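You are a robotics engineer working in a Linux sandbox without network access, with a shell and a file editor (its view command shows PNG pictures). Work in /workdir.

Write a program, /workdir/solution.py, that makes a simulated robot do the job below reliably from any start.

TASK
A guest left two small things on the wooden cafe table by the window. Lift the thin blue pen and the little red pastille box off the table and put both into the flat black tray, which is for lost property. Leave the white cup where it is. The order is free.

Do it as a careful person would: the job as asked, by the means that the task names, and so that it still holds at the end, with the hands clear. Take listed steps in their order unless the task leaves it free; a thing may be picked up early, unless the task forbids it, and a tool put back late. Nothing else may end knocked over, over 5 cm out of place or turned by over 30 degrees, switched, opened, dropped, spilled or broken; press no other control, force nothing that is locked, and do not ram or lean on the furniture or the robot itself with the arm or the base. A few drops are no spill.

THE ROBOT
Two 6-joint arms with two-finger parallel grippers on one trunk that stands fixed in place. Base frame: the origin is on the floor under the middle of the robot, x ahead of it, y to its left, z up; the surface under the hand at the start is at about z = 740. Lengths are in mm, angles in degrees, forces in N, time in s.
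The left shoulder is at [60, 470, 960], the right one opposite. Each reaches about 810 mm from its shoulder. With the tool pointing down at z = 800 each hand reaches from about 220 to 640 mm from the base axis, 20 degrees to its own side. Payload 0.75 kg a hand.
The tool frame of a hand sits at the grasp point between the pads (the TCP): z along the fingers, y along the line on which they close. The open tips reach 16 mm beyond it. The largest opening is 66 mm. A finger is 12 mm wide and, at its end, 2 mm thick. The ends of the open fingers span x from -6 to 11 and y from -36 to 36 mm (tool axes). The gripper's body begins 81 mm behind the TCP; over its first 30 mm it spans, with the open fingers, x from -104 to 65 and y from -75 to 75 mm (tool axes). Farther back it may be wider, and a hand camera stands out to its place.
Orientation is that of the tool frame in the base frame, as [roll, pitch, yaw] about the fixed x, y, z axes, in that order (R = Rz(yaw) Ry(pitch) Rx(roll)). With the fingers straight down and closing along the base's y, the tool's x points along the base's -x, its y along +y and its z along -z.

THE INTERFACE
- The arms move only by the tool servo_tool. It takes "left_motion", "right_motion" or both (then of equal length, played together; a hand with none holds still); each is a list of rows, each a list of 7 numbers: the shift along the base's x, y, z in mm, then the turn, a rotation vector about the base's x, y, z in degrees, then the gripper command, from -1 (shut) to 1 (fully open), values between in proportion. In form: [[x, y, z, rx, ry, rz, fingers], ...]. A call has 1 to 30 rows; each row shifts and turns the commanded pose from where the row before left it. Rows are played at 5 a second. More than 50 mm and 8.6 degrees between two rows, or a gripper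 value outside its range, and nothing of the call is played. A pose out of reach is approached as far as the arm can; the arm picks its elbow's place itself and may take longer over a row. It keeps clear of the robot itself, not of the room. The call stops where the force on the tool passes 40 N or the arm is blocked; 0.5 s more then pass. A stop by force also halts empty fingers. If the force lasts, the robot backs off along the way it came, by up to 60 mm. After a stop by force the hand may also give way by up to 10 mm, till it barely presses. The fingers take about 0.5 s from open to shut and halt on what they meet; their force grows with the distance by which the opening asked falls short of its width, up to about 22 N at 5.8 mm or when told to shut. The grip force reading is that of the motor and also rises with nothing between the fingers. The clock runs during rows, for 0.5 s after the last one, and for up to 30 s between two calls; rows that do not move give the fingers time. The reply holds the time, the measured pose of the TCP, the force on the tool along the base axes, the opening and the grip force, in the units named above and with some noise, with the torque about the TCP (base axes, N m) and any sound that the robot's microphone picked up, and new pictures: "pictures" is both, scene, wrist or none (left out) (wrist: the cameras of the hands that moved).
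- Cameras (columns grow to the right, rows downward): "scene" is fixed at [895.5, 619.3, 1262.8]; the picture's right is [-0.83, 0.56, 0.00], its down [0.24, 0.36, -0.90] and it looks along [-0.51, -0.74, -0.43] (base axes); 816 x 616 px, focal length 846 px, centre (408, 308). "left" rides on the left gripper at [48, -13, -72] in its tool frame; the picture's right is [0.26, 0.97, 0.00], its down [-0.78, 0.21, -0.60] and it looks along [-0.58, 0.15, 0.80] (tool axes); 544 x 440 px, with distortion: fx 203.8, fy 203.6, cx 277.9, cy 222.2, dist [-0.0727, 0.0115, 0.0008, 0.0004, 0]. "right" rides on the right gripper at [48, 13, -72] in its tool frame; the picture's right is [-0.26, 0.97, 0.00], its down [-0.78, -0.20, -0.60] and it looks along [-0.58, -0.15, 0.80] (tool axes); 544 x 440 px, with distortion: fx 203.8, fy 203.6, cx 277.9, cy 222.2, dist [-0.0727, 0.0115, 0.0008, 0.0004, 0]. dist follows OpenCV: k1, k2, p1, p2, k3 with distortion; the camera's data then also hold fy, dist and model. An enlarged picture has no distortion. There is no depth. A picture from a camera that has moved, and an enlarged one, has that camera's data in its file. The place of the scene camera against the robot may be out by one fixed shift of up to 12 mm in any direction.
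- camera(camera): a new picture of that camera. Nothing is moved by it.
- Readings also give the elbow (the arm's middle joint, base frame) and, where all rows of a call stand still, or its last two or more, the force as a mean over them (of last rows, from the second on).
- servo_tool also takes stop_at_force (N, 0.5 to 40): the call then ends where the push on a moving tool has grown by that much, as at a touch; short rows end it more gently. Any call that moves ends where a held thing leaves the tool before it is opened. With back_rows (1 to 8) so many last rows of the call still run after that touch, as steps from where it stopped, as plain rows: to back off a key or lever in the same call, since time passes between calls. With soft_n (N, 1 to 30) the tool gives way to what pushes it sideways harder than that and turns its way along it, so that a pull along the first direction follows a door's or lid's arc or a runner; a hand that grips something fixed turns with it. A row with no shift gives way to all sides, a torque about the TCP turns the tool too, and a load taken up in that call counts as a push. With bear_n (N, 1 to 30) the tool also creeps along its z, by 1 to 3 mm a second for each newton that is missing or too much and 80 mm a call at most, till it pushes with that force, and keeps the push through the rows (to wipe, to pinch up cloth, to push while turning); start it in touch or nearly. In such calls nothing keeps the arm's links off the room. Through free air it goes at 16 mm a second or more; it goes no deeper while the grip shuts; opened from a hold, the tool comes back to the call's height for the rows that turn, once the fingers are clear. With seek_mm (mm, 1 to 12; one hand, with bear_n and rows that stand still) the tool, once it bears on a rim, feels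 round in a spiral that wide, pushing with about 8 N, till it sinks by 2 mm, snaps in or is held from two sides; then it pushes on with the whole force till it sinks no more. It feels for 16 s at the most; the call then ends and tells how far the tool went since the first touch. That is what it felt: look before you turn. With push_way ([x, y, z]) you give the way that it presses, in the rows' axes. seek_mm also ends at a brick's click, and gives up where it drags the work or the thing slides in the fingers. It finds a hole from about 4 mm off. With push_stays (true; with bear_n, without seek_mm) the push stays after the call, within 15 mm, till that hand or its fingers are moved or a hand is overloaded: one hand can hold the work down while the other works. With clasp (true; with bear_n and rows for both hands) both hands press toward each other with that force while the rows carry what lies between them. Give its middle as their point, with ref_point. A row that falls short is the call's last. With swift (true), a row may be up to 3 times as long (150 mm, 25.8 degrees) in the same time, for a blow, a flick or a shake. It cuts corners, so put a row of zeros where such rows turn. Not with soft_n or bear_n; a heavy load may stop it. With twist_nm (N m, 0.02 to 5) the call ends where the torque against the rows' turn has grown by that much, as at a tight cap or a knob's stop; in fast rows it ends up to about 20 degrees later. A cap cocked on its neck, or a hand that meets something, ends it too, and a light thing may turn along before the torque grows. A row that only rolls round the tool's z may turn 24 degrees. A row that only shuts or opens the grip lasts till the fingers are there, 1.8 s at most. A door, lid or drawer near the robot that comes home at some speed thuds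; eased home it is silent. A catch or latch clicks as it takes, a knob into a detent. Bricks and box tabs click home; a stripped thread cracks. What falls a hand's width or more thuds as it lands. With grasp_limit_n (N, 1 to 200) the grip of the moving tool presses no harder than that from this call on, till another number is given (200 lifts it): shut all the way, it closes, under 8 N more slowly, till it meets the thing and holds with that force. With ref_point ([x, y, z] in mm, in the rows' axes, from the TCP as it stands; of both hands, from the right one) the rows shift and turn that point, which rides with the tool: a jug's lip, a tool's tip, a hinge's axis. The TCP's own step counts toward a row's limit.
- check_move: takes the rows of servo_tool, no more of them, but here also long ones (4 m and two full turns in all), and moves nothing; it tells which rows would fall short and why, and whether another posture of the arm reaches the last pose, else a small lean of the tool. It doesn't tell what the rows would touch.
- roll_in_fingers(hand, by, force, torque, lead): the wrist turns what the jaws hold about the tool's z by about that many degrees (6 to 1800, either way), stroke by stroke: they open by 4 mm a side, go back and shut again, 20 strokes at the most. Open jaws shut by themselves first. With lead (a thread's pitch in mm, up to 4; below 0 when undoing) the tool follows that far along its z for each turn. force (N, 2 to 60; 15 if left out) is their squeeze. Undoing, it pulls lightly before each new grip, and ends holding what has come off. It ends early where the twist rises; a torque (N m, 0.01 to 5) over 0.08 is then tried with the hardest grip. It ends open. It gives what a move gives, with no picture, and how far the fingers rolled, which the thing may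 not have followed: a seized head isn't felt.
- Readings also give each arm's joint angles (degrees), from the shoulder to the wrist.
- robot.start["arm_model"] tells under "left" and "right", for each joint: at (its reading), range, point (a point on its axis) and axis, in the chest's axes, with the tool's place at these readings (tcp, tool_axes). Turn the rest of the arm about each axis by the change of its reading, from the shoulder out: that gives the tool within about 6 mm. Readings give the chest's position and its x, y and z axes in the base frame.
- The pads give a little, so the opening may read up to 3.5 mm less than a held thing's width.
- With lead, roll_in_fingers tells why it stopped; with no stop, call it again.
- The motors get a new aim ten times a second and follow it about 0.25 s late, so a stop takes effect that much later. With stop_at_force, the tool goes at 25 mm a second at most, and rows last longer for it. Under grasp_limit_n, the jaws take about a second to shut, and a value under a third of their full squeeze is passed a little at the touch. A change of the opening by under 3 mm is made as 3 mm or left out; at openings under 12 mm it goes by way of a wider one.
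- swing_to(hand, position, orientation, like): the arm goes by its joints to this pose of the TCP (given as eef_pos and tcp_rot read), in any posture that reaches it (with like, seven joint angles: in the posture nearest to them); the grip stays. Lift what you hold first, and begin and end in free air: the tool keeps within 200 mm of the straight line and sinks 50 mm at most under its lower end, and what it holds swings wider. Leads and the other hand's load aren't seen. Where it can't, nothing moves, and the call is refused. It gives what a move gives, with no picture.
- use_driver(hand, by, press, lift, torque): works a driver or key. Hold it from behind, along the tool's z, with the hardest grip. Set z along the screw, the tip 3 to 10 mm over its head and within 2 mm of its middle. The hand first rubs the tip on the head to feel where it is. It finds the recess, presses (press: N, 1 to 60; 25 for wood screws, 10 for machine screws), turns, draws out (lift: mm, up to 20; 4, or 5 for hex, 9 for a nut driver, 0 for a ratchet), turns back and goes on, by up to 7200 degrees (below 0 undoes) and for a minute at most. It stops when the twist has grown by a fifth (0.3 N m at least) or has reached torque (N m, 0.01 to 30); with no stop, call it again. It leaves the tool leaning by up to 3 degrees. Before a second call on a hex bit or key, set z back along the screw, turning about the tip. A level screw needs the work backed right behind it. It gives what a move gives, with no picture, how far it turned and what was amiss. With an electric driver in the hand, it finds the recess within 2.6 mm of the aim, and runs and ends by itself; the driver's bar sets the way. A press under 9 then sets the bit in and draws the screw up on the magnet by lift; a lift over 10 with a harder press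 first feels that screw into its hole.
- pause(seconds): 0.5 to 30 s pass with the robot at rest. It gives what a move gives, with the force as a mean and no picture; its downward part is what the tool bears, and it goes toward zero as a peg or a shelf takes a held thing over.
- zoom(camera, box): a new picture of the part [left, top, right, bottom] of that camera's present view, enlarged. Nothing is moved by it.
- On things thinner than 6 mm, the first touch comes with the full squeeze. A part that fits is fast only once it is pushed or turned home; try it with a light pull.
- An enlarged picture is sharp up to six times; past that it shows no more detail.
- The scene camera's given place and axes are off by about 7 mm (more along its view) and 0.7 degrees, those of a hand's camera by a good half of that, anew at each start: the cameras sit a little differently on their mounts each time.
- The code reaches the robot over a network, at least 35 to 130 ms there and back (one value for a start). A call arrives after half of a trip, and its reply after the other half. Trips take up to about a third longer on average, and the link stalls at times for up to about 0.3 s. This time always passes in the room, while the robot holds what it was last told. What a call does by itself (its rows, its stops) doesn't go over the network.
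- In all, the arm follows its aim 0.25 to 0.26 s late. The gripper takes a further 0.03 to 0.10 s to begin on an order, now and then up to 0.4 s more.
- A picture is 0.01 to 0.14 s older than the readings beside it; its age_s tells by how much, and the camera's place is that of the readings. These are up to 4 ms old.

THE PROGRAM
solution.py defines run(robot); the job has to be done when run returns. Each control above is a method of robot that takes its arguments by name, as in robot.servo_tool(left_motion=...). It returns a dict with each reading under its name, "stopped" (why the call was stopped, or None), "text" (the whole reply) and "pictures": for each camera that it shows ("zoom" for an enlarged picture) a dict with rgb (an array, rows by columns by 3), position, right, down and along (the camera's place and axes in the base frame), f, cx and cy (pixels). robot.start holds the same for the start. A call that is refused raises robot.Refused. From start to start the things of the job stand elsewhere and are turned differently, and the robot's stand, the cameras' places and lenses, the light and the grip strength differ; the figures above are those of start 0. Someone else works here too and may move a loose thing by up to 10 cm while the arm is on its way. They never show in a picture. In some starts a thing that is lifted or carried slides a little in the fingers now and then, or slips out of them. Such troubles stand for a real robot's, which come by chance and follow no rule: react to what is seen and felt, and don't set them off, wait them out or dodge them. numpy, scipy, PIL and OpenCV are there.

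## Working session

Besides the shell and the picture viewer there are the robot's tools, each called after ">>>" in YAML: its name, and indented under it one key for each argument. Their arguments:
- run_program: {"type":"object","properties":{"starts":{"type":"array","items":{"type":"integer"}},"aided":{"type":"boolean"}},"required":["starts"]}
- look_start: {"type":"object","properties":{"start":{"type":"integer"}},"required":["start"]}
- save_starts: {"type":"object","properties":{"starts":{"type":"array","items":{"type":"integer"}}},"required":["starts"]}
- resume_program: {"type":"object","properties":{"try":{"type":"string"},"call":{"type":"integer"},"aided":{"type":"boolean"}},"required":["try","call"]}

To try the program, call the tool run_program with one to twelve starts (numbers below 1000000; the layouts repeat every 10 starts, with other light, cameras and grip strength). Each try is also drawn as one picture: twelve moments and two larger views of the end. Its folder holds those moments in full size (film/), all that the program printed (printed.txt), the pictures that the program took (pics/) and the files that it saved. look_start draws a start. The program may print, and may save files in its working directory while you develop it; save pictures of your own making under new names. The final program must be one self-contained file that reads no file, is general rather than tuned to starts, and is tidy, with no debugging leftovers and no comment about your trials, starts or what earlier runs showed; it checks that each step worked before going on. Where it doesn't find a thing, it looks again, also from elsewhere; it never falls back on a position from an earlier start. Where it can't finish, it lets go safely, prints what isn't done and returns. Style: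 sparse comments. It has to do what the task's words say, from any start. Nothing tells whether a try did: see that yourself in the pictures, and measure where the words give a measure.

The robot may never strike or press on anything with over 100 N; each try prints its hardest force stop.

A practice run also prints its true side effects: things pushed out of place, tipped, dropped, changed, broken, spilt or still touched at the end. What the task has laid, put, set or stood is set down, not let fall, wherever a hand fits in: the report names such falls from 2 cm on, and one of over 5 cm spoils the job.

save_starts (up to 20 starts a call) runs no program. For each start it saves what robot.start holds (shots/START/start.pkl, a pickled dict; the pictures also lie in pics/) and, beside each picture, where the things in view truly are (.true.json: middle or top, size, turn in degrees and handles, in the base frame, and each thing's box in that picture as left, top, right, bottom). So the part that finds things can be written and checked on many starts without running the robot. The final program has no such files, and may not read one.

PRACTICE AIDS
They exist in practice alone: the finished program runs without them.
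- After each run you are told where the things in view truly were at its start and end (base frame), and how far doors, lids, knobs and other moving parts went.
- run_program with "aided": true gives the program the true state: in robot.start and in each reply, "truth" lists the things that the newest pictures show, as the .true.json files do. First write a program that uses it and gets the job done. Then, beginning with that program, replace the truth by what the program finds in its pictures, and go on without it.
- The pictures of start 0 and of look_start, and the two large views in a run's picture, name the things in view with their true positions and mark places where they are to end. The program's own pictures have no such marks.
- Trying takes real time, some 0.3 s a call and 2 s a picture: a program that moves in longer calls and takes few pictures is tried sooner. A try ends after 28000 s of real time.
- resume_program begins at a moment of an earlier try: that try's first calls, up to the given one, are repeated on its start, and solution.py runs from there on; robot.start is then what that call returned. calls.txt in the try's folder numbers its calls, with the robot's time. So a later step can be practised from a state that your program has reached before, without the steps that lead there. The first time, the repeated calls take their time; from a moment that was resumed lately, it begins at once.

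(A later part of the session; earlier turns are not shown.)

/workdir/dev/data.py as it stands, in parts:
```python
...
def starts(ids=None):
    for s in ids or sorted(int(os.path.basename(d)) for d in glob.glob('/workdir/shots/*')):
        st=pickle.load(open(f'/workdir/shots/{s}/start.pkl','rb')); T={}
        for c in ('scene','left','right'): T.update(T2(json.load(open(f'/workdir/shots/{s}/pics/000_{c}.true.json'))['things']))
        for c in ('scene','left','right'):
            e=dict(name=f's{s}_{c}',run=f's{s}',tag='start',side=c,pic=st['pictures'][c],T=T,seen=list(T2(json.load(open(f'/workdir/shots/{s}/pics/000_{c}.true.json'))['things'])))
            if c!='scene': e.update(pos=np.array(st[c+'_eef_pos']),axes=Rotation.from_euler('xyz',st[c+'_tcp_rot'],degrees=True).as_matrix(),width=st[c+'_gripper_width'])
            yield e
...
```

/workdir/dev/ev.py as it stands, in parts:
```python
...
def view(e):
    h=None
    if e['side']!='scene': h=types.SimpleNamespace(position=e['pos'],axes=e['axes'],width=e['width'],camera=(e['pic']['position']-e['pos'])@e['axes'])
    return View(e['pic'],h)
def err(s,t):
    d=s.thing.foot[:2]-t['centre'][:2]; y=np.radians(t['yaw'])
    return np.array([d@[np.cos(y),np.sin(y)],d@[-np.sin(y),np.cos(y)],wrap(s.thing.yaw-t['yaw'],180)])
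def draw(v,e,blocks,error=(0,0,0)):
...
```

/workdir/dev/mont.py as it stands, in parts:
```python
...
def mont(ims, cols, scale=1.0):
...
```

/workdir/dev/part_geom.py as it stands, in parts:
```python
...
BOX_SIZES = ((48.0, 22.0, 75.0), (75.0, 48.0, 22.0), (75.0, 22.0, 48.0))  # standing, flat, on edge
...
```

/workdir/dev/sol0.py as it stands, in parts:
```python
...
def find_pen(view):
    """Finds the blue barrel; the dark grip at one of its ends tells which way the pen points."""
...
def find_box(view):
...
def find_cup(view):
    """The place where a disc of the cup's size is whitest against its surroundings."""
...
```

```bash
cd /workdir/dev; cat part_plan.py part_aided.py
```

```text
# ---------------------------------------------------------------- planning

@dataclass
class Grasp:
    arm: Arm
    flip: float
    tilt: float
    cost: float


@dataclass
class Spot:
    thing: Block
    angles: np.ndarray
    cost: float


def is_pen(thing):
    return thing.size == PEN_SIZE


def openings(thing):
    """The openings for taking hold and for letting go."""
    return (40.0, 18.0) if is_pen(thing) else (min(OPEN, thing.size[1] + 36), min(OPEN, thing.size[1] + 26))


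def grip_offset(thing, angles):
    """From the middle of the thing's foot to the TCP that holds it, for level or rolled hands."""
    angles = np.atleast_2d(angles)
    depth = 3.5 + 5 * np.abs(np.sin(np.radians(angles[:, 2]))) if is_pen(thing) else 0.0
    tips = max(thing.size[2] - 30, 5.0) if not is_pen(thing) else depth
    reach = TIP - 3.5 if is_pen(thing) else TIP
    return np.multiply.outer(tips * np.ones(len(angles)), UP) - tool_axes(angles) @ [2.0, 0, reach]


def travel_height(thing, angles):
    """TCP height at which both the hand and what it holds pass over everything."""
    return CLEAR_Z + grip_offset(thing, angles)[:, 2] + 0.5 * np.abs(np.atleast_2d(angles)[:, 1:]).max(1)


def pose_cost(arm, thing, feet, angles, opening, obstacles):
    """Cost of the hand coming straight down to hold the thing at these places."""
    axes = tool_axes(angles)
    positions = feet + grip_offset(thing, angles)
    raised = np.c_[positions[:, :2], positions[:, 2] + 70]
    cost = arm.strain(positions, axes) + 0.5 * arm.strain(raised, axes)
    keep = np.flatnonzero(np.isfinite(cost))
    for part in np.array_split(keep, len(keep) // 4000 + 1):
        if len(part):
            room = clearance(positions[part], axes[part], hand_spheres(opening, arm.camera), obstacles)
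            cost[part] += np.where(room > 2, short_of(room, 32, 13), np.inf)
    return cost


def plan_grasps(arm, thing, obstacles):
    options = grid((0, 180), (-20, -10, 0, 10, 20, 25, 30, 35, 40))
    angles = np.c_[thing.yaw + options[:, 0], 0 * options[:, 0], options[:, 1]]
    cost = pose_cost(arm, thing, thing.foot, angles, openings(thing)[0], obstacles)
    cost += (options[:, 1] / (25 if is_pen(thing) else 35)) ** 2 + 0.3 * (options[:, 1] < 0)
    return sorted((Grasp(arm, *o, c) for o, c in zip(options, cost) if np.isfinite(c)), key=lambda g: g.cost)


def plan_spot(arm, thing, tilt, feet, obstacles, extra=None):
    """The best of these places, with the hand's turn, to set the held thing down."""
    rolls = (-24, -16, -8, 0, 8, 16, 24) if is_pen(thing) else (0,)
    turns = grid(np.arange(-120, 121, 15), rolls, (tilt,))
    turns[:, 0] += arm.bearing(feet.mean(0))
    feet, angles = np.repeat(feet, len(turns), 0), np.tile(turns, (len(feet), 1))
    ends = np.array([(s * (thing.size[0] - thing.size[1]) / 2, 0, 5, 0.7 * thing.size[1]) for s in (-1, -0.5, 0, 0.5, 1)])
    room = clearance(feet, spin(2, angles[:, 0]), ends, obstacles)
    feet, angles, room = feet[room > 14], angles[room > 14], room[room > 14]
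    if not len(feet):
        return None
    cost = pose_cost(arm, thing, feet, angles, openings(thing)[1], obstacles)
    cost += short_of(room, 45, 17) + (angles[:, 1] / 25) ** 2 + 0.1 * ((angles[:, 0] - arm.bearing(feet)) / 90) ** 2
    if extra:
        cost += extra(feet, angles)
    best = np.argmin(cost)
    if not np.isfinite(cost[best]):
        return None
    return Spot(Block(feet[best], angles[best, 0], thing.size), angles[best], cost[best])


def tray_places(tray, step):
    a, b = tray.size[0] / 2 - 30, tray.size[1] / 2 - 30
    return tray.world(grid(np.linspace(-a, a, int(2 * a / step)), np.linspace(-b, b, int(2 * b / step)),
                           (TRAY_FLOOR - tray.foot[2],)))


def plan_direct(arms, thing, tray, obstacles):
    """The best grasp from which the same hand also reaches into the tray."""
    best = None
    for arm in arms:
        spots = {}
        for grasp in plan_grasps(arm, thing, obstacles):
            if best and grasp.cost > best.cost:
                break
            if grasp.tilt not in spots:
                spots[grasp.tilt] = plan_spot(arm, thing, grasp.tilt, tray_places(tray, 16), obstacles)
            if spots[grasp.tilt] and (not best or grasp.cost + spots[grasp.tilt].cost < best.cost):
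                best = replace(grasp, cost=grasp.cost + spots[grasp.tilt].cost)
    return best


def plan_relay(arms, thing, tray, places, obstacles):
    """A grasp and a place on the table from which a second grasp gets the thing into the tray."""
    onward = [(plan_spot(arm, thing, tilt, tray_places(tray, 20), obstacles), arm, tilt)
              for arm in arms for tilt in (0, 10, 20, 30)]
    onward = [(spot.cost + (tilt / 35) ** 2, arm, tilt) for spot, arm, tilt in onward if spot]
    grasps = sorted((g for arm in arms for g in plan_grasps(arm, thing, obstacles)), key=lambda g: g.cost)
    if not onward or not len(places):
        return None, None
    last_leg, taker, tilt = min(onward, key=lambda o: o[0])
    obstacles = obstacles + [tray]

    def second_grasp(feet, angles):
        bearing = taker.bearing(feet)
        turned = np.c_[bearing + wrap(angles[:, 0] - bearing, 180), 0 * bearing, 0 * bearing + tilt]
        cost = pose_cost(taker, thing, feet, turned, openings(thing)[0], obstacles)
        return cost + ((turned[:, 0] - bearing) / 60) ** 2 + np.linalg.norm(feet - thing.foot, axis=1) / 1000

    for grasp in grasps:
        spot = plan_spot(grasp.arm, thing, grasp.tilt, places, obstacles, second_grasp)
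        if spot:
            return replace(grasp, cost=grasp.cost + spot.cost + last_leg), spot
    return None, None


def plan_view(arm, target, distance, turn=0.0):
    """A pose that has the target a little above the fingertips in the hand's picture."""
    options = grid(np.arange(-75, 76, 15), (0,), np.arange(0, 56, 5))
    cost = ((options[:, 0] - turn) / 60) ** 2 + (options[:, 2] / 40) ** 2
    options[:, 0] += arm.bearing(target)
    axes = tool_axes(options)
    positions = target - axes @ [48 - 0.2 * (distance + 72), 0, distance]
    cost += arm.strain(positions, axes) + np.where((positions[:, 2] > CLEAR_Z + 50) & (positions[:, 0] > 250), 0, np.inf)
    best = np.argmin(cost)
    return positions[best], options[best], cost[best]


import pickle
from scipy.spatial import ConvexHull
np.set_printoptions(precision=1,suppress=True,linewidth=170)
def run(robot):
    arms=[Arm(robot,h) for h in ('left','right')]
    W={}; log=[]
    def note(r):
        for t in r.get('truth',[]):
            n=t['name'].split()[-1]
            W[n]=Block(np.r_[t['centre'][:2],t['foot_top_z'][0]],t['yaw'],dict(pen=PEN_SIZE,box=BOX_SIZES[0],tray=TRAY_SIZE,cup=CUP_SIZE)[n])
    note(robot.start)
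    def shot(arm,tag,cam=None):
        r=robot.camera(camera=cam or arm.side); note(r)
        log.append(dict(tag=tag,side=cam or arm.side,pic=r['pictures'][cam or arm.side],pos=arm.position,axes=arm.axes,width=arm.width,q=arm.reading[arm.side+'_joint angles'],truth=r['truth'],W={k:(v.foot,v.yaw,v.size) for k,v in W.items()}))
        pickle.dump(log,open('log.pkl','wb'))
    def park(arm):
        arm.rise(CLEAR_Z+35)
        arm.move(np.array([340,np.sign(arm.shoulder[1])*320,1020.]),(0,0,0),(30,30))
    known=np.array([W[k].foot[:2] for k in W])
    for name,other in (('pen','box'),('box','pen')):
      for leg in range(3):
        thing=W[name]; obs=[ROBOT_SHELF,W['cup'],W[other]]+tray_walls(W['tray'])
        g=plan_direct(arms,thing,W['tray'],obs); relay=None
        if g is None or g.cost>3.5:
            eq=ConvexHull(known).equations; pl=grid(np.arange(250,700,20),np.arange(-350,400,20),(TABLE,))
            pl=pl[(pl[:,:2]@eq[:,:2].T+eq[:,2]).max(1)<-10]
            g2,sp=plan_relay(arms,thing,W['tray'],pl,obs)
            if g2 and (g is None or g2.cost+2.5<g.cost): g,relay=g2,sp
        arm=g.arm; print(name,arm.side,g.flip,g.tilt,round(g.cost,1),relay is not None)
        for a in arms:
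            if a is not arm: park(a)
        if leg==0:
            p,ang,c=plan_view(arm,W['tray'].foot,400); arm.move(p,ang,(30,30)); shot(arm,'trayview')
        ang=np.array([thing.yaw+g.flip,0,g.tilt]); R=tool_axes(ang)
        P=thing.foot+grip_offset(thing,ang)[0]
        arm.command=2*openings(thing)[0]/OPEN-1
        arm.move(P-R@[10,0,125],ang); shot(arm,name+'_h1')
        for k in range(3):
            thing=W[name]; thing.foot[2]=TABLE; ang=np.array([thing.yaw+g.flip,0,g.tilt]); P=thing.foot+grip_offset(thing,ang)[0]
            arm.move(P+UP*(45 if name=='pen' else 55),ang,(3,8),15); shot(arm,name+'_h2')
            if np.linalg.norm((W[name].foot-thing.foot)[:2])<5: break
            print('MOVED',W[name].foot-thing.foot); arm.rise(870)
        if name=='pen': print('touch',arm.touch_down(P,12,15),arm.position-P)
        else: arm.move(P,ang,(3,5),10)
        shot(arm,name+'_at')
        arm.grip(0,grasp_limit_n=200 if name=='pen' else 8); print('width',arm.width,arm.reading[arm.side+'_finger_force'],arm.position-P)
        arm.rise(travel_height(thing,ang)[0]); shot(arm,name+'_up'); print('width',arm.width)
        sp=relay or plan_spot(arm,thing,g.tilt,tray_places(W['tray'],10),obs)
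        P=sp.thing.foot+grip_offset(thing,sp.angles)[0]
        H=np.r_[P[:2],travel_height(thing,sp.angles)[0]+10]
        print('spot',sp.thing.foot,sp.angles,round(sp.cost,1),'strain',arm.strain(H,tool_axes(sp.angles)))
        arm.move(H,sp.angles,(4,10),22); shot(arm,name+'_over'); shot(arm,name+'_over','scene'); print('width',arm.width,arm.position-H)
        arm.move(P+UP*45,sp.angles,(3,12),15)
        print('touch',arm.touch_down(P,18,15,10 if name=='pen' else 5),arm.position-P); shot(arm,name+'_down')
        arm.grip(openings(thing)[1]); 
        arm.rise(CLEAR_Z+(60 if name=='box' else 35)); shot(arm,name+'_left')
        print('tray',W['tray'].foot,W['tray'].yaw,'ends',W[name].foot-sp.thing.foot,wrap(W[name].yaw-sp.thing.yaw,180))
        if not relay: break
    arm.grip(OPEN)
    p,ang,c=plan_view(arm,W['tray'].foot,400); arm.move(p,ang,(30,30)); shot(arm,'endview')
    for a in arms: park(a)
    shot(arm,'end','scene')
```

```bash
cd /workdir/dev; cat part_view.py part_find.py; cat mk.sh ev.py data.py mont.py show.py
```

```text
# ---------------------------------------------------------------- pictures

class View:
    """A picture with its camera model and colour measures.

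    A pose error is (turn about x, turn about y, lift) of the camera, taken about the pivot.
    """

    def __init__(self, picture, hand=None):
        self.origin = np.array(picture["position"], float)
        self.axes = np.array([picture["right"], picture["down"], picture["along"]], float).T
        self.focal = np.array([picture["f"], picture.get("fy", picture["f"])])
        self.centre = np.array([picture["cx"], picture["cy"]]) - 0.5
        self.lens = np.array(picture.get("dist", np.zeros(5)), float)
        self.pivot = hand.position if hand else self.origin
        self.doubt = np.array([3.0, 3.0, 5.0] if hand else [0.5, 0.5, 8.0])
        height, width = picture["rgb"].shape[:2]
        self.blind = np.zeros((height, width), bool)
        if hand:
            coarse = grid(np.arange(0, height, 2), np.arange(0, width, 2))[:, ::-1] + 0.5
            hidden = fingers_hide(self.rays(coarse) @ hand.axes, hand.camera, hand.width)
            self.blind = hidden.reshape((height + 1) // 2, -1).repeat(2, 0).repeat(2, 1)[:height, :width]
        self.blind[[0, -1]] = self.blind[:, [0, -1]] = True
        self.measure_colours(picture["rgb"])

    def measure_colours(self, rgb):
        r, g, b = cv2.split(cv2.GaussianBlur(rgb.astype(np.float32), (0, 0), 0.7))
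        warm, yellow = np.log((r + 8) / (g + 8)), np.log((g + 8) / (b + 8))
        wood = (warm > 0.22) & (warm < 0.65) & (yellow > 0.12) & (warm > 0.95 * yellow) & (warm < 2.5 * yellow) \
            & (r > 70) & ~self.blind
        typical = [np.median(c[wood]) for c in (r, g, b)] if wood.sum() > 1500 else [135.0, 92.0, 68.0]
        warmth = np.log((typical[0] + 8) / (typical[1] + 8))
        ratio = np.clip((typical[0] - typical[1]) / (typical[1] - typical[2]), 1.3, 2.6)
        light = np.log((r + 10) / (typical[0] + 10))
        self.wood = wood
        self.red = np.minimum((r - g) - ratio * np.maximum(g - b, 0), r - 55) * (135 / typical[0]) ** 0.5
        self.blue = np.log((b + 20) / (r + 20))
        self.black = -np.clip(light, -1.2, 0.2) - 2 * np.clip(warm - warmth, -0.3, 0.0)
        self.white = np.log((g + 10) / (typical[1] + 10)) * (warm < 0.6 * warmth) * (np.abs(yellow - 0.1) < 0.17)

    def distort(self, xy):
        k1, k2, p1, p2, k3 = self.lens
        x, y = xy[..., 0], xy[..., 1]
        r2 = np.minimum(x * x + y * y, 6.0)
        gain = 1 + r2 * (k1 + r2 * (k2 + r2 * k3))
        return np.stack([x * gain + 2 * p1 * x * y + p2 * (r2 + 2 * x * x),
                         y * gain + p1 * (r2 + 2 * y * y) + 2 * p2 * x * y], -1)

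    def pose(self, error):
        turn = Rotation.from_rotvec([error[0], error[1], 0], degrees=True).as_matrix()
        return self.pivot + turn @ (self.origin - self.pivot) + UP * error[2], turn @ self.axes

    def flatten(self, points, error=(0, 0, 0)):
        """Points on the plane one unit before the lens, free of distortion."""
        origin, axes = self.pose(error)
        q = (points - origin) @ axes
        return q[..., :2] / np.maximum(q[..., 2:], 0.15 * np.linalg.norm(q, axis=-1, keepdims=True))

    def project(self, points, error=(0, 0, 0)):
        return self.distort(self.flatten(points, error)) * self.focal + self.centre

    def undistort(self, pixels):
        seen = (pixels - self.centre) / self.focal
        xy = seen.copy()
        for _ in range(12):
            xy += 0.8 * (seen - self.distort(xy))
        return xy

    def rays(self, pixels, error=(0, 0, 0)):
        xy = self.undistort(pixels)
        return np.concatenate([xy, np.ones_like(xy[..., :1])], -1) @ self.pose(error)[1].T

    def on_plane(self, pixels, height):
        rays = self.rays(pixels)
        return self.origin + rays * ((height - self.origin[2]) / np.minimum(rays[..., 2:], -1e-3))

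    def sample(self, image, pixels):
        """Values at the pixels, and whether each of them is in plain view."""
        values = map_coordinates(image.astype(np.float32, copy=False), [pixels[..., 1], pixels[..., 0]], order=1, mode="nearest")
        column = np.clip(np.rint(pixels[..., 0]), 0, image.shape[1] - 1).astype(int)
        row = np.clip(np.rint(pixels[..., 1]), 0, image.shape[0] - 1).astype(int)
        return values, ~self.blind[row, column]

    def blobs(self, measure, weak, strong, gap):
        mask = ((measure > weak) & ~self.blind).astype(np.uint8)
        count, labels = cv2.connectedComponents(cv2.dilate(mask, np.ones((gap, gap), np.uint8)))
        labels *= mask
        cores = np.bincount(labels[measure > strong], minlength=count)
        for label in np.flatnonzero(cores[1:] >= 6) + 1:
            yield np.argwhere(labels == label)[:, ::-1].astype(float)

    def at_edge(self, pixels):
        return ~self.sample(self.blind, pixels[..., None, :] + grid((-3, 0, 3), (-3, 0, 3)))[1].all(-1)

    def on_furniture(self, pixels):
        """The share of a blob's surroundings that looks like the table top or the tray."""
        mask = np.zeros(self.blind.shape, np.uint8)
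        cv2.fillConvexPoly(mask, cv2.convexHull(pixels.astype(np.int32)), 1)
        ring = (cv2.dilate(mask, np.ones((17, 17), np.uint8)) > cv2.dilate(mask, np.ones((7, 7), np.uint8))) & ~self.blind
        return (self.wood | (self.black > 0.35))[ring].mean() if ring.any() else 0.0


def ray_hits(origin, rays, normals, limits):
    """Which rays pass through the convex body normals . p <= limits."""
    speed, gap = rays @ normals.T, limits - normals @ origin
    time = gap / np.where(np.abs(speed) < 1e-9, 1e-9, speed)
    return np.where(speed < 0, time, 0).max(-1) < np.where(speed >= 0, time, np.inf).min(-1)


def fingers_hide(rays, camera, opening, margin=3.5):
    hidden = rays[..., 2] < 0.12 * np.linalg.norm(rays, axis=-1)
    half = opening / 2
    for s in (-1, 1):
        normals = np.array([(0, -s, 0), (0, s, 0.48), (0, s, 0), (0, 0, 1), (1, 0, 0.38), (-1, 0, 0.42), (1, 0, 0), (-1, 0, 0)])
        limits = np.array([-half, half + 10, half + 28, TIP, 14, 11, 29, 29]) + margin
        hidden |= ray_hits(camera, rays, normals.astype(float), limits)
    return hidden


def within_work_area(point):
    return 150 < point[0] < 1000 and abs(point[1]) < 560


# ---------------------------------------------------------------- finding things

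@dataclass
class Sighting:
    thing: Block
    doubt: float  # rough error of its place, in mm
    whole: bool = True


def range_doubt(view, point):
    offset = point - view.origin
    return 2 + np.linalg.norm(point - view.pivot) * np.radians(view.doubt[0] + 0.5) * np.linalg.norm(offset) / abs(offset[2])


def find_pen(view):
    """Finds the blue barrel; the dark grip at one of its ends tells which way the pen points."""
    best, best_misfit = None, 1.0
    level = TABLE + PEN_SIZE[2] / 2
    for pixels in view.blobs(view.blue, 0.04, 0.2, 9):
        if len(pixels) > 9000:
            continue
        points = view.on_plane(pixels, level)
        middle = points.mean(0)
        if not within_work_area(middle) or view.on_furniture(pixels) < 0.55:
            continue
        way = np.linalg.svd(points - middle, full_matrices=False)[2][0]
        along, across = (points - middle) @ way, (points - middle) @ np.cross(UP, way)
        ends = np.percentile(along, [0.3, 99.7])
        cut = [view.at_edge(pixels[np.abs(along - end) < 3]).any() for end in ends]
        length = ends[1] - ends[0]
        misfit = max(np.log(length / BARREL) if any(cut) else abs(np.log(length / BARREL)), 0) / 0.45
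        if length < 30 or across.std() > 7 or misfit + 0.5 * any(cut) > best_misfit:
            continue
        if cut[0] != cut[1]:
            ends = np.array([ends[1] - BARREL, ends[1]] if cut[0] else [ends[0], ends[0] + BARREL])
        shade = []
        for end, s in zip(ends, (-1, 1)):
            values, seen = view.sample(view.black, view.project(middle + np.outer(end + s * np.arange(5, 26, 2), way)))
            shade.append(values[seen].mean() if seen.sum() > 3 else 0.7)
        shift = np.clip((shade[1] - shade[0]) / 0.3, -1, 1) * BARREL_OFFSET
        foot = np.r_[(middle + way * (ends.mean() + shift))[:2], TABLE]
        pen = Block(foot, np.degrees(np.arctan2(way[1], way[0])), PEN_SIZE)
        best, best_misfit = Sighting(pen, range_doubt(view, foot), not any(cut)), misfit + 0.5 * any(cut)
    return best


def fit_box(view, pixels):
    """Fits the box's outline to a blob, in each of the ways that it can rest."""
    turns = np.radians(np.arange(0, 360, 10))
    ways = np.c_[np.cos(turns), np.sin(turns)]
    hull = cv2.convexHull(pixels.astype(np.float32))[:, 0].astype(float)
    extents = view.undistort(hull) @ ways.T
    cut = view.at_edge(hull[extents.argmax(0)])
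    noise = (0.8 + 0.008 * np.ptp(pixels, axis=0).max()) / view.focal[0]

    def residuals(x, size):
        corners = Block(np.r_[x[:2], TABLE], x[2], size).corners()
        miss = ((view.flatten(corners, x[3:]) @ ways.T).max(0) - extents.max(0)) / noise
        excess = np.sqrt(4 * np.log1p(np.maximum(miss, 0) ** 2 / 4))
        return np.r_[0.6 * np.where(miss > 0, excess * np.where(cut, 0.05, 1), miss), x[3:] / view.doubt]

    fits = []
    for size in BOX_SIZES:
        middle = view.on_plane(hull.mean(0), TABLE + size[2] / 2)
        seeds = sorted(([*middle[:2], yaw, 0, 0, 0] for yaw in range(0, 180, 15)),
                       key=lambda x: (residuals(np.array(x), size) ** 2).sum())
        fits += [(least_squares(residuals, x, args=(size,), diff_step=None, x_scale=[3, 3, 5, 1, 1, 3], max_nfev=25), size)
                 for x in seeds[:3]]
    fit, size = min(fits, key=lambda f: f[0].cost + 0.7 * (f[1] != BOX_SIZES[0]))
    return Block(np.r_[fit.x[:2], TABLE], fit.x[2], size), fit.cost, cut.mean(), fit.x[3:]


def find_box(view):
    best, best_misfit = None, 45.0
    for pixels in view.blobs(view.red, 20, 38, 5):
        middle = view.on_plane(pixels.mean(0), TABLE + 35)
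        if not within_work_area(middle) or len(pixels) < 30 or view.on_furniture(pixels) < 0.4:
            continue
        spread = np.ptp(view.undistort(pixels[::max(1, len(pixels) // 300)]), axis=0).max() * ((middle - view.origin) @ view.axes[:, 2])
        if not 22 < spread < 190:
            continue
        box, misfit, cut, error = fit_box(view, pixels)
        if misfit + 10 * cut < best_misfit and within_work_area(box.foot):
            best, best_misfit = Sighting(box, range_doubt(view, box.foot), cut < 0.1 and misfit < 14), misfit + 10 * cut
            best.info = (misfit, cut, error) #DBG
    return best


def find_cup(view):
    """The place where a disc of the cup's size is whitest against its surroundings."""
    middles = grid(np.arange(200, 900, 6), np.arange(-480, 480, 6), (TABLE + 32,))
    white = cv2.blur((view.white > 0.15).astype(np.float32), (3, 3))
    value, seen = view.sample(white, view.project(middles))
    middles = middles[seen & (value > 0.3)]
    if not len(middles):
        return None
    sight = middles - view.origin
    first = np.cross(sight, UP + 1e-3)
    second = np.cross(sight, first)
    turns = np.radians(np.arange(0, 360, 20))
    circle = sum(f(turns)[None, :, None] * (v / np.linalg.norm(v, axis=1, keepdims=True))[:, None]
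                 for f, v in ((np.cos, first), (np.sin, second)))
    inner, inner_seen = view.sample(white, view.project(middles[:, None] + np.concatenate([12 * circle, 24 * circle], 1)))
    outer, outer_seen = view.sample(white, view.project(middles[:, None] + np.concatenate([42 * circle, 54 * circle], 1)))
    wood, _ = view.sample(view.wood, view.project(middles[:, None] + 60 * circle))
    score = (inner * inner_seen).mean(1) - (outer * outer_seen + 0.3 * ~outer_seen).mean(1) + np.minimum(wood.mean(1) - 0.4, 0)
    best = np.argmax(score)
    foot = np.r_[middles[best, :2], TABLE]
    s = Sighting(Block(foot, 0.0, CUP_SIZE), 5 + range_doubt(view, foot)) #DBG
    s.info = score[best] #DBG
    return s if score[best] > 0.5 else None


def tray_model():
    """The tray's slabs as (low, high) corners, and points along its edges with their directions."""
    a, b, h = TRAY_SIZE[0] / 2, TRAY_SIZE[1] / 2, TRAY_SIZE[2]
    stub, lip = a - 25, 7.0
    slabs = [((-a, -b, 0), (a, b, lip)), ((-a, b - 3, 0), (a, b, h)), ((-a, -b, 0), (3 - a, b, h)), ((a - 3, -b, 0), (a, b, h)),
             ((-a, -b, 0), (-stub, 3 - b, h)), ((stub, -b, 0), (a, 3 - b, h))]
    edges = [((-a, b, z), (a, b, z)) for z in (0, h)] + [((-a, -b, 0), (a, -b, 0)), ((-stub, -b, lip), (stub, -b, lip))]
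    for s in (-1, 1):
        edges += [((s * a, -b, z), (s * a, b, z)) for z in (0, h)]
        edges += [((s * x, y, 0), (s * x, y, h)) for x, y in ((a - 2, b - 2), (a - 2, 2 - b), (stub, -b))]
    points, ways = [], []
    for first, last in np.array(edges, float):
        length = np.linalg.norm(last - first)
        share = np.arange(12, length - 11, 9) / length
        points += list(first + np.outer(share, last - first))
        ways += [(last - first) / length] * len(share)
    return np.array(slabs, float), np.array(points), np.array(ways)


def tray_covers(tray, origin, rays, slabs):
    normals = np.vstack([np.eye(3), -np.eye(3)])
    origin, rays = tray.local(origin), rays @ spin(2, tray.yaw)
    return np.any([ray_hits(origin, rays, normals, np.r_[high, -low]) for low, high in slabs], axis=0)


def guess_trays(view, count):
    """Places where the tray's surface would look black and the table round it would not."""
    a, b, h = np.array(TRAY_SIZE) * [0.5, 0.5, 1]
    rim = np.vstack([grid((-1, 1), np.linspace(-0.9, 0.9, 7)), grid(np.linspace(-0.8, 0.8, 5), (-1, 1))])
    inside = np.vstack([np.c_[rim * [a - 12, b - 12], np.full(len(rim), 5)], np.c_[rim * [a - 8, b - 8], np.full(len(rim), h - 12)][:14],
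                        grid((-60, 0, 60), (-90, 0, 90), (5,))])
    outside = np.c_[rim * [a + 22, b + 22], np.zeros(len(rim))]
    black = cv2.blur(np.clip((view.black - 0.35) / 0.6, 0, 1), (5, 5))
    feet = grid(np.arange(340, 861, 16), np.arange(-340, 421, 16), (TABLE,))
    guesses = []
    for yaw in range(0, 180, 10):
        turn = spin(2, yaw)
        eyes = (view.origin - feet) @ turn
        away = np.sign(outside[:, :2]) * (np.abs(rim) == 1)
        rise = np.maximum(away @ (-eyes[:, :2] + 0).T + np.abs(outside[:, :2] * away).sum(1, keepdims=True), 0).T / eyes[:, 2:]
        ring = outside + (rise * h * 1.1)[..., None] * np.c_[away, np.zeros(len(rim))]
        dark, dark_seen = view.sample(black, view.project(feet[:, None] + inside @ turn.T))
        light, light_seen = view.sample(black, view.project(feet[:, None] + ring @ turn.T))
        score = ((dark - 0.5) * dark_seen).sum(1) / np.maximum(dark_seen.sum(1), 0.7 * len(inside)) \
            + ((0.5 - light) * light_seen).sum(1) / np.maximum(light_seen.sum(1), 0.7 * len(outside))
        guesses += [(score[k], Block(feet[k], float(yaw), TRAY_SIZE)) for k in np.argsort(-score)[:3]]
    chosen = []
    for _, tray in sorted(guesses, key=lambda g: -g[0]):
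        if all(np.linalg.norm(tray.foot - c.foot) > 35 or abs(wrap(tray.yaw - c.yaw, 180)) > 15 for c in chosen):
            chosen.append(tray)
    return chosen[:count]


def fit_tray(view, tray, trust=200.0):
    """Draws the tray's outline to the nearest steps from black to lighter. Gives the share of it that fits."""
    slabs, points, ways = tray_model()
    x = np.r_[tray.foot[:2], tray.yaw, 0, 0, 0]
    seed = x.copy()
    doubt = np.r_[trust, trust, trust / 4, view.doubt]
    for search in (30, 22, 15, 10, 6, 4):
        tray = Block(np.r_[x[:2], TABLE], x[2], TRAY_SIZE)
        origin = view.pose(x[3:])[0]
        pixels = view.project(tray.world(points), x[3:])
        tangents = view.project(tray.world(points + ways), x[3:]) - pixels
        normals = tangents[:, ::-1] * [1, -1] / (np.linalg.norm(tangents, axis=1, keepdims=True) + 1e-9)
        scale = view.focal[0] / np.linalg.norm(tray.world(points) - origin, axis=1)
        sides = [tray_covers(tray, origin, view.rays(pixels + (s * np.maximum(2.5 * scale, 1.5))[:, None] * normals, x[3:]), slabs)
                 for s in (-1, 1)]
        normals *= np.where(sides[0], 1, -1)[:, None]
        steps = np.linspace(-1, 1, 41)
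        offsets = np.outer(np.maximum(search * scale, 3), steps)
        probes = pixels[:, None] + offsets[..., None] * normals[:, None]
        half = (np.maximum(1.5 * scale, 1.3) * (1 + search / 20))[:, None, None] * normals[:, None]
        (inner, inner_seen), (outer, outer_seen) = (view.sample(view.black, probes + s * half) for s in (-1, 1))
        usable = (sides[0] != sides[1]) & inner_seen[:, 20] & outer_seen[:, 20]
        contrast = (inner - outer) * inner_seen * outer_seen * (inner > 0.5)
        pick = (contrast * (1 - 0.5 * steps**2)).argmax(1)
        strength = contrast[np.arange(len(pick)), pick]
        found = usable & (strength > 0.2)
        if found.sum() < 15:
            return None
        goals = probes[np.arange(len(pick)), pick][found]
        noise = np.maximum(search * scale[found] / 5, 1.0)
        weight = 0.5 * np.minimum(strength[found] / 0.6, 1)

        def residuals(x):
            moved = view.project(Block(np.r_[x[:2], TABLE], x[2], TRAY_SIZE).world(points[found]), x[3:])
            miss = ((moved - goals) * normals[found]).sum(1) / noise
            return np.r_[weight * np.sign(miss) * np.sqrt(2 * np.log1p(miss**2 / 2)), (x - seed) / doubt]

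        fit = least_squares(residuals, x, max_nfev=8)
        x = fit.x
    share = (np.abs(fit.fun[:-6] / weight) < 1.3).sum() / max(usable.sum(), 60)
    spread = np.sqrt(np.diag(np.linalg.inv(fit.jac.T @ fit.jac))[:2].sum())
    return Block(np.r_[x[:2], TABLE], x[2], TRAY_SIZE), share - 0.01 * (fit.fun[-3:] ** 2).sum(), spread, x[3:], usable.sum()


def find_tray(view, last=None):
    seeds = [last] if last else [replace(t, yaw=t.yaw + flip) for t in guess_trays(view, 4) for flip in (0, 180)]
    fits = [f for f in (fit_tray(view, seed, 25.0 if last else 200.0) for seed in seeds) if f]
    if not fits:
        return None
    tray, share, spread, error, n = max(fits, key=lambda f: f[1])
    s = Sighting(tray, spread)
    s.info = (share, error, n) #DBG
    return s

cd /workdir/dev; cat part_geom.py part_view.py part_find.py part_arm.py part_plan.py > sol0.py
import sys,types,time
from sol0 import *; from data import *; from mont import mont
np.set_printoptions(precision=1,suppress=True,linewidth=170)
def view(e):
    h=None
    if e['side']!='scene': h=types.SimpleNamespace(position=e['pos'],axes=e['axes'],width=e['width'],camera=(e['pic']['position']-e['pos'])@e['axes'])
    return View(e['pic'],h)
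def err(s,t):
    d=s.thing.foot[:2]-t['centre'][:2]; y=np.radians(t['yaw'])
    return np.array([d@[np.cos(y),np.sin(y)],d@[-np.sin(y),np.cos(y)],wrap(s.thing.yaw-t['yaw'],180)])
def draw(v,e,blocks,error=(0,0,0)):
    im=e['pic']['rgb'][...,::-1].copy(); im[v.blind]=im[v.blind]//2+np.array([60,0,0],np.uint8)
    for b in blocks:
        C=b.corners()
        for i in range(8):
            for j in (1,2,4):
                if i&j==0:
                    u=v.project(C[i]+np.linspace(0,1,8)[:,None]*(C[i|j]-C[i]),error); cv2.polylines(im,[np.clip(u,-3000,3000).round().astype(np.int32)],False,(0,255,0),1)
    im=cv2.resize(im,(544,440),interpolation=cv2.INTER_AREA); cv2.putText(im,e['name'],(5,430),0,.7,(0,255,255),2)
    return im
import pickle,json,glob,os,numpy as np
from scipy.spatial.transform import Rotation
def T2(things):
    return {t['name'].split()[-1]:t for t in things}
def starts(ids=None):
    for s in ids or sorted(int(os.path.basename(d)) for d in glob.glob('/workdir/shots/*')):
        st=pickle.load(open(f'/workdir/shots/{s}/start.pkl','rb')); T={}
        for c in ('scene','left','right'): T.update(T2(json.load(open(f'/workdir/shots/{s}/pics/000_{c}.true.json'))['things']))
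        for c in ('scene','left','right'):
            e=dict(name=f's{s}_{c}',run=f's{s}',tag='start',side=c,pic=st['pictures'][c],T=T,seen=list(T2(json.load(open(f'/workdir/shots/{s}/pics/000_{c}.true.json'))['things'])))
            if c!='scene': e.update(pos=np.array(st[c+'_eef_pos']),axes=Rotation.from_euler('xyz',st[c+'_tcp_rot'],degrees=True).as_matrix(),width=st[c+'_gripper_width'])
            yield e
def logs(pat='00[5-7]*'):
    for f in sorted(glob.glob(f'/workdir/runs/{pat}/log.pkl')):
        run=f.split('/')[-2]; s=int(run.split('start')[1])%10
        T={}
        for c in ('scene','left','right'): T.update(T2(json.load(open(f'/workdir/shots/{s}/pics/000_{c}.true.json'))['things']))
        for k,e in enumerate(pickle.load(open(f,'rb'))):
            T=dict(T); T.update(T2(e['truth']))
            e.update(name=f"{run[1:3]}s{run.split('start')[1]}_{k}_{e['tag']}",run=run,T=T,seen=list(T2(e['truth']))); yield e
import cv2, numpy as np, sys
def mont(ims, cols, scale=1.0):
    ims=[cv2.resize(i,None,fx=scale,fy=scale,interpolation=cv2.INTER_AREA) for i in ims]
    h=max(i.shape[0] for i in ims); w=max(i.shape[1] for i in ims)
    rows=(len(ims)+cols-1)//cols
    M=np.zeros((rows*h,cols*w,3),np.uint8)
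    for k,i in enumerate(ims):
        M[(k//cols)*h:(k//cols)*h+i.shape[0],(k%cols)*w:(k%cols)*w+i.shape[1]]=i
    return M
import pickle,sys,cv2,numpy as np
from mont import mont
def show(run,tags=None,cols=4,scale=.8,out='m1.png'):
    log=pickle.load(open(f'/workdir/runs/{run}/log.pkl','rb')); ims=[]
    for k,e in enumerate(log):
        if tags and not any(t in e['tag'] for t in tags): continue
        if e['side']=='scene' and not tags: continue
        i=cv2.resize(e['pic']['rgb'][...,::-1].copy(),(544,440)); cv2.putText(i,f"{k} {e['tag']}",(10,430),0,.9,(0,255,0),2); ims.append(i)
    cv2.imwrite(out,mont(ims,cols,scale))
if __name__=='__main__': show(sys.argv[1],sys.argv[2:])
```

```bash
cd /workdir/dev; sh mk.sh; ls ../runs; cat > t.py <<'E'
from ev import *
for e in starts():
    t0=time.time(); v=view(e); out=f"{e['name']:10s}"
    for n,f in (('pen',find_pen),('box',find_box),('cup',find_cup)):
        s=f(v); vis=n in e['seen']
        if s is None: out+=f" | {n} {'MISS' if vis else '-':34s}"
        else:
            ex=''
            if n=='box': ex=f"{BOX_SIZES.index(s.thing.size)} {s.info[0]:.0f}"
            if n=='cup': ex=f"{s.info:.2f}"
            out+=f" | {n} {'' if vis else 'FALSE'}{str(err(s,e['T'][n]).round().astype(int)):14s} d{s.doubt:3.0f} {'w' if s.whole else 'c'} {ex:8s}"
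    print(out,f"{time.time()-t0:.1f}")
E
python3 t.py
```

```text
002_start0
003_start1
004_start6
005_start0
005_start5
006_start1
006_start4
006_start5
006_start8
007_start11
007_start18
007_start2
007_start3
007_start5
007_start6
007_start7
007_start9
008_start5
s0_scene   | pen [-25   8   0]  d 33 w          | box [-67  74 -37]  d 44 w 1 12     | cup [ 23 -32 -90]  d 49 w 0.89     0.2
s0_left    | pen [ 7 19 -1]     d 20 w          | box MISS                               | cup MISS                               0.0
s0_right   | pen [-6  9 -3]     d 33 c          | box [-2 20  0]     d 23 c 0 4      | cup [ -7 -14 -90]  d 30 w 0.95     0.1
s1_scene   | pen [14 13  2]     d 55 w          | box [-55  10  -3]  d 77 w 2 3      | cup [  41 -210  -90] d107 w 0.70     0.2
s1_left    | pen [-6 17 -2]     d 22 c          | box MISS                               | cup [-511  -90  -90] d 26 w 0.60     0.0
s1_right   | pen MISS                               | box [ 0 -3  2]     d 18 w 0 1      | cup [-13  12 -90]  d 29 w 0.94     0.2
s2_scene   | pen [ 8 16  1]     d 34 w          | box [55 35  0]     d 53 c 0 17     | cup [-28  -6 -90]  d 70 w 1.00     0.2
s2_left    | pen [-15   9   4]  d 25 w          | box [-11  -7   3]  d 38 w 0 2      | cup MISS                               0.1
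s2_right   | pen [-4 -9  1]     d 34 w          | box [-11   9   7]  d 24 c 0 1      | cup [ 140 -192  -90] d 44 w 0.63     0.1
s3_scene   | pen [-1 16  1]     d 38 w          | box [ 6 35 24]     d 30 c 0 16     | cup [-213 -160  -90] d 43 w 0.76     0.1
s3_left    | pen [18 -5  1]     d 24 w          | box [-22   7  20]  d 46 c 2 4      | cup [-615 -112  -90] d 29 w 0.54     0.2
s3_right   | pen [-16  15  -2]  d 30 w          | box [-4  1 -2]     d 19 w 0 2      | cup [ -3   2 -90]  d 26 w 0.93     0.1
s4_scene   | pen [-10   2  -4]  d 39 w          | box [ -2 -10   1]  d 22 w 0 1      | cup [-11  -2 -90]  d 30 w 0.98     0.1
s4_left    | pen [-49   9  -7]  d 19 c          | box MISS                               | cup [-557 -164  -90] d 24 w 0.54     0.1
s4_right   | pen [-68   1 -10]  d 39 c          | box [ 3 -9  1]     d 20 w 0 2      | cup [-35 -14 -90]  d 32 w 0.96     0.2
s5_scene   | pen [ 1 -3 -3]     d 42 w          | box [-1 12 83]     d 26 c 1 17     | cup MISS                               0.2
s5_left    | pen [-26  16   1]  d 20 w          | box MISS                               | cup [-427 -284  -90] d 26 w 0.61     0.1
s5_right   | pen [-5  3 -5]     d 29 c          | box [6 9 0]        d 21 w 0 1      | cup [ -1  -2 -90]  d 31 w 0.96     0.1
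s6_scene   | pen [ 3 29  5]     d 52 w          | box [  80 -105  -20] d 70 c 2 16     | cup [-37   5 -90]  d 73 w 0.68     0.2
s6_left    | pen [  3 -16   1]  d 27 w          | box [19  3 -5]     d 37 c 0 0      | cup MISS                               0.1
s6_right   | pen [ 2 -5 -3]     d 23 w          | box [ 6 -9 -5]     d 23 w 0 2      | cup [  89 -265  -90] d 41 w 0.76     0.2
s7_scene   | pen [-22   5  -1]  d 41 w          | box [19 19  3]     d 58 w 0 2      | cup [-493 -142  -90] d 46 w 0.79     0.2
s7_left    | pen [  9 -28   4]  d 22 w          | box [-2 -9  4]     d 40 c 0 1      | cup [ -7  -4 -90]  d 51 w 0.84     0.1
s7_right   | pen [13 26  4]     d 30 c          | box [-3 -9  2]     d 18 w 0 3      | cup [ -1  26 -90]  d 26 w 0.81     0.2
s8_scene   | pen MISS                               | box [ 56 -31   0]  d 55 w 0 8      | cup [-475 -311  -90] d 92 w 0.63     0.2
s8_left    | pen [ 4 13  4]     d 21 w          | box [-40   7  -2]  d 44 c 0 0      | cup [-403 -251  -90] d 27 w 0.70     0.1
s8_right   | pen [ 7 31 -2]     d 37 w          | box [-13  -5  -3]  d 19 c 0 24     | cup [  5  37 -90]  d 36 w 0.91     0.2
s9_scene   | pen [0 9 1]        d 40 w          | box [ 53 -13  -1]  d 32 w 2 11     | cup [-607 -157  -90] d 53 w 0.57     0.2
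s9_left    | pen [-18  -1   2]  d 20 w          | box [-16 -13  -3]  d 40 c 0 1      | cup [-637 -235  -90] d 36 w 0.50     0.1
s9_right   | pen [-45  -8  -3]  d 35 w          | box [-2 -2 -2]     d 25 w 0 3      | cup [-19  -1 -90]  d 34 w 0.96     0.1
s10_scene  | pen [2 3 3]        d 43 w          | box [-275  108  -21] d 95 w 1 8      | cup [  77 -266  -90] d 92 w 0.73     0.2
s10_left   | pen [13 13  0]     d 22 w          | box MISS                               | cup [-649 -290  -90] d 38 w 0.55     0.0
s10_right  | pen [-11  -3  -1]  d 31 w          | box [ 1 18  0]     d 29 w 0 2      | cup [ -1  -8 -90]  d 37 w 0.96     0.1
s11_scene  | pen [ 1  0 -1]     d 47 w          | box [-26 -10   1]  d 28 w 0 2      | cup [-19  -6 -90]  d 27 w 0.75     0.1
s11_left   | pen [-3 14 -3]     d 21 c          | box MISS                               | cup MISS                               0.1
s11_right  | pen [-9  8  0]     d 40 w          | box [-1  0  1]     d 20 w 0 1      | cup [ -7  12 -90]  d 30 w 0.93     0.1
s12_scene  | pen [-6 14  2]     d 33 w          | box [40 28 -6]     d 50 w 0 6      | cup [-16 -12 -90]  d 71 w 1.00     0.2
s12_left   | pen [-1  2  3]     d 25 w          | box [-21   1   3]  d 38 w 0 2      | cup [-640  282  -90] d 61 w 0.51     0.1
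s12_right  | pen [-12 -19   6]  d 30 c          | box [5 0 3]        d 18 w 0 2      | cup [ 134 -186  -90] d 45 w 0.54     0.1
s13_scene  | pen [-17  -3   2]  d 47 w          | box [187  16  -3]  d 40 c 2 28     | cup [-645  -34  -90] d 77 w 0.66     0.2
s13_left   | pen [ 12 -36   0]  d 24 w          | box [30 17 -2]     d 33 c 0 4      | cup [ 15 -34 -90]  d 49 w 0.90     0.1
s13_right  | pen [-19   5  -2]  d 31 w          | box [-4  0 -1]     d 26 w 0 5      | cup [ -9  -4 -90]  d 33 w 0.92     0.1
s14_scene  | pen [-3  7  1]     d 58 w          | box [ 24 -28   1]  d 44 w 0 7      | cup [-203 -272  -90] d 56 w 0.71     0.2
s14_left   | pen [-32  24  -8]  d 18 w          | box [ 32 -32  -8]  d 33 c 0 1      | cup MISS                               0.1
s14_right  | pen [-44 -12   0]  d 31 w          | box [  9 -20   4]  d 23 w 0 1      | cup [-41 -14 -90]  d 39 w 0.94     0.1
s15_scene  | pen MISS                               | box [ -3 -19  11]  d 30 w 0 4      | cup [-13  -8 -90]  d 29 w 0.88     0.2
s15_left   | pen [ 2 20  1]     d 26 w          | box MISS                               | cup [-199 -290  -90] d 34 w 0.57     0.1
s15_right  | pen [-5 -3 -3]     d 30 w          | box [8 9 2]        d 28 w 0 1      | cup [ -1  -8 -90]  d 38 w 0.95     0.1
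s16_scene  | pen [ 8 33  2]     d 39 w          | box [ -3  -1 -51]  d 41 c 1 17     | cup [-691  -85  -90] d 30 w 0.64     0.2
s16_left   | pen [ -2 -25   1]  d 27 w          | box [ 9  2 -2]     d 34 c 0 2      | cup [-607 -235  -90] d 34 w 0.51     0.1
s16_right  | pen [-10   2  -3]  d 22 c          | box [ 3 -9 -4]     d 18 w 0 1      | cup [  83 -253  -90] d 41 w 0.60     0.2
s17_scene  | pen [  5 -26  -2]  d 49 w          | box [18 35 -4]     d 62 w 0 3      | cup [-523 -178  -90] d 55 w 0.64     0.2
s17_left   | pen [  3 -30   4]  d 18 w          | box [2 8 7]        d 39 c 0 1      | cup MISS                               0.2
s17_right  | pen [-7 20  2]     d 32 w          | box [-7 -9  4]     d 22 w 0 1      | cup [ -7  38 -90]  d 32 w 0.94     0.1
s18_scene  | pen MISS                               | box [ 97 -51   4]  d 58 w 0 5      | cup [-451 -347  -90] d 84 w 0.78     0.2
s18_left   | pen [ 3 18  4]     d 27 w          | box MISS                               | cup MISS                               0.0
s18_right  | pen [-3 38 -3]     d 39 w          | box [-20  -5  -4]  d 20 w 0 1      | cup [  5  43 -90]  d 37 w 0.87     0.1
s19_scene  | pen [-13   3   1]  d 33 w          | box [-3 -3 -1]     d 23 w 0 1      | cup [-13   5 -90]  d 29 w 0.91     0.1
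s19_left   | pen [-8 -2  2]     d 19 w          | box [-11   2  -3]  d 37 c 0 1      | cup MISS                               0.1
s19_right  | pen [-36  -3  -4]  d 29 w          | box [12  0 -3]     d 21 w 0 1      | cup [-13  -7 -90]  d 31 w 0.91     0.1
```

```bash
cd /workdir/dev; cat > t.py <<'E'
from ev import *
ims=[]
for e in starts([2,6,12,16]):
    v=view(e); bl=[s.thing for s in (find_pen(v),find_box(v),find_cup(v)) if s]
    ims.append(draw(v,e,bl))
cv2.imwrite('m1.png',mont(ims,3,1.0))
E
python3 t.py
```

```text
(no output)
```

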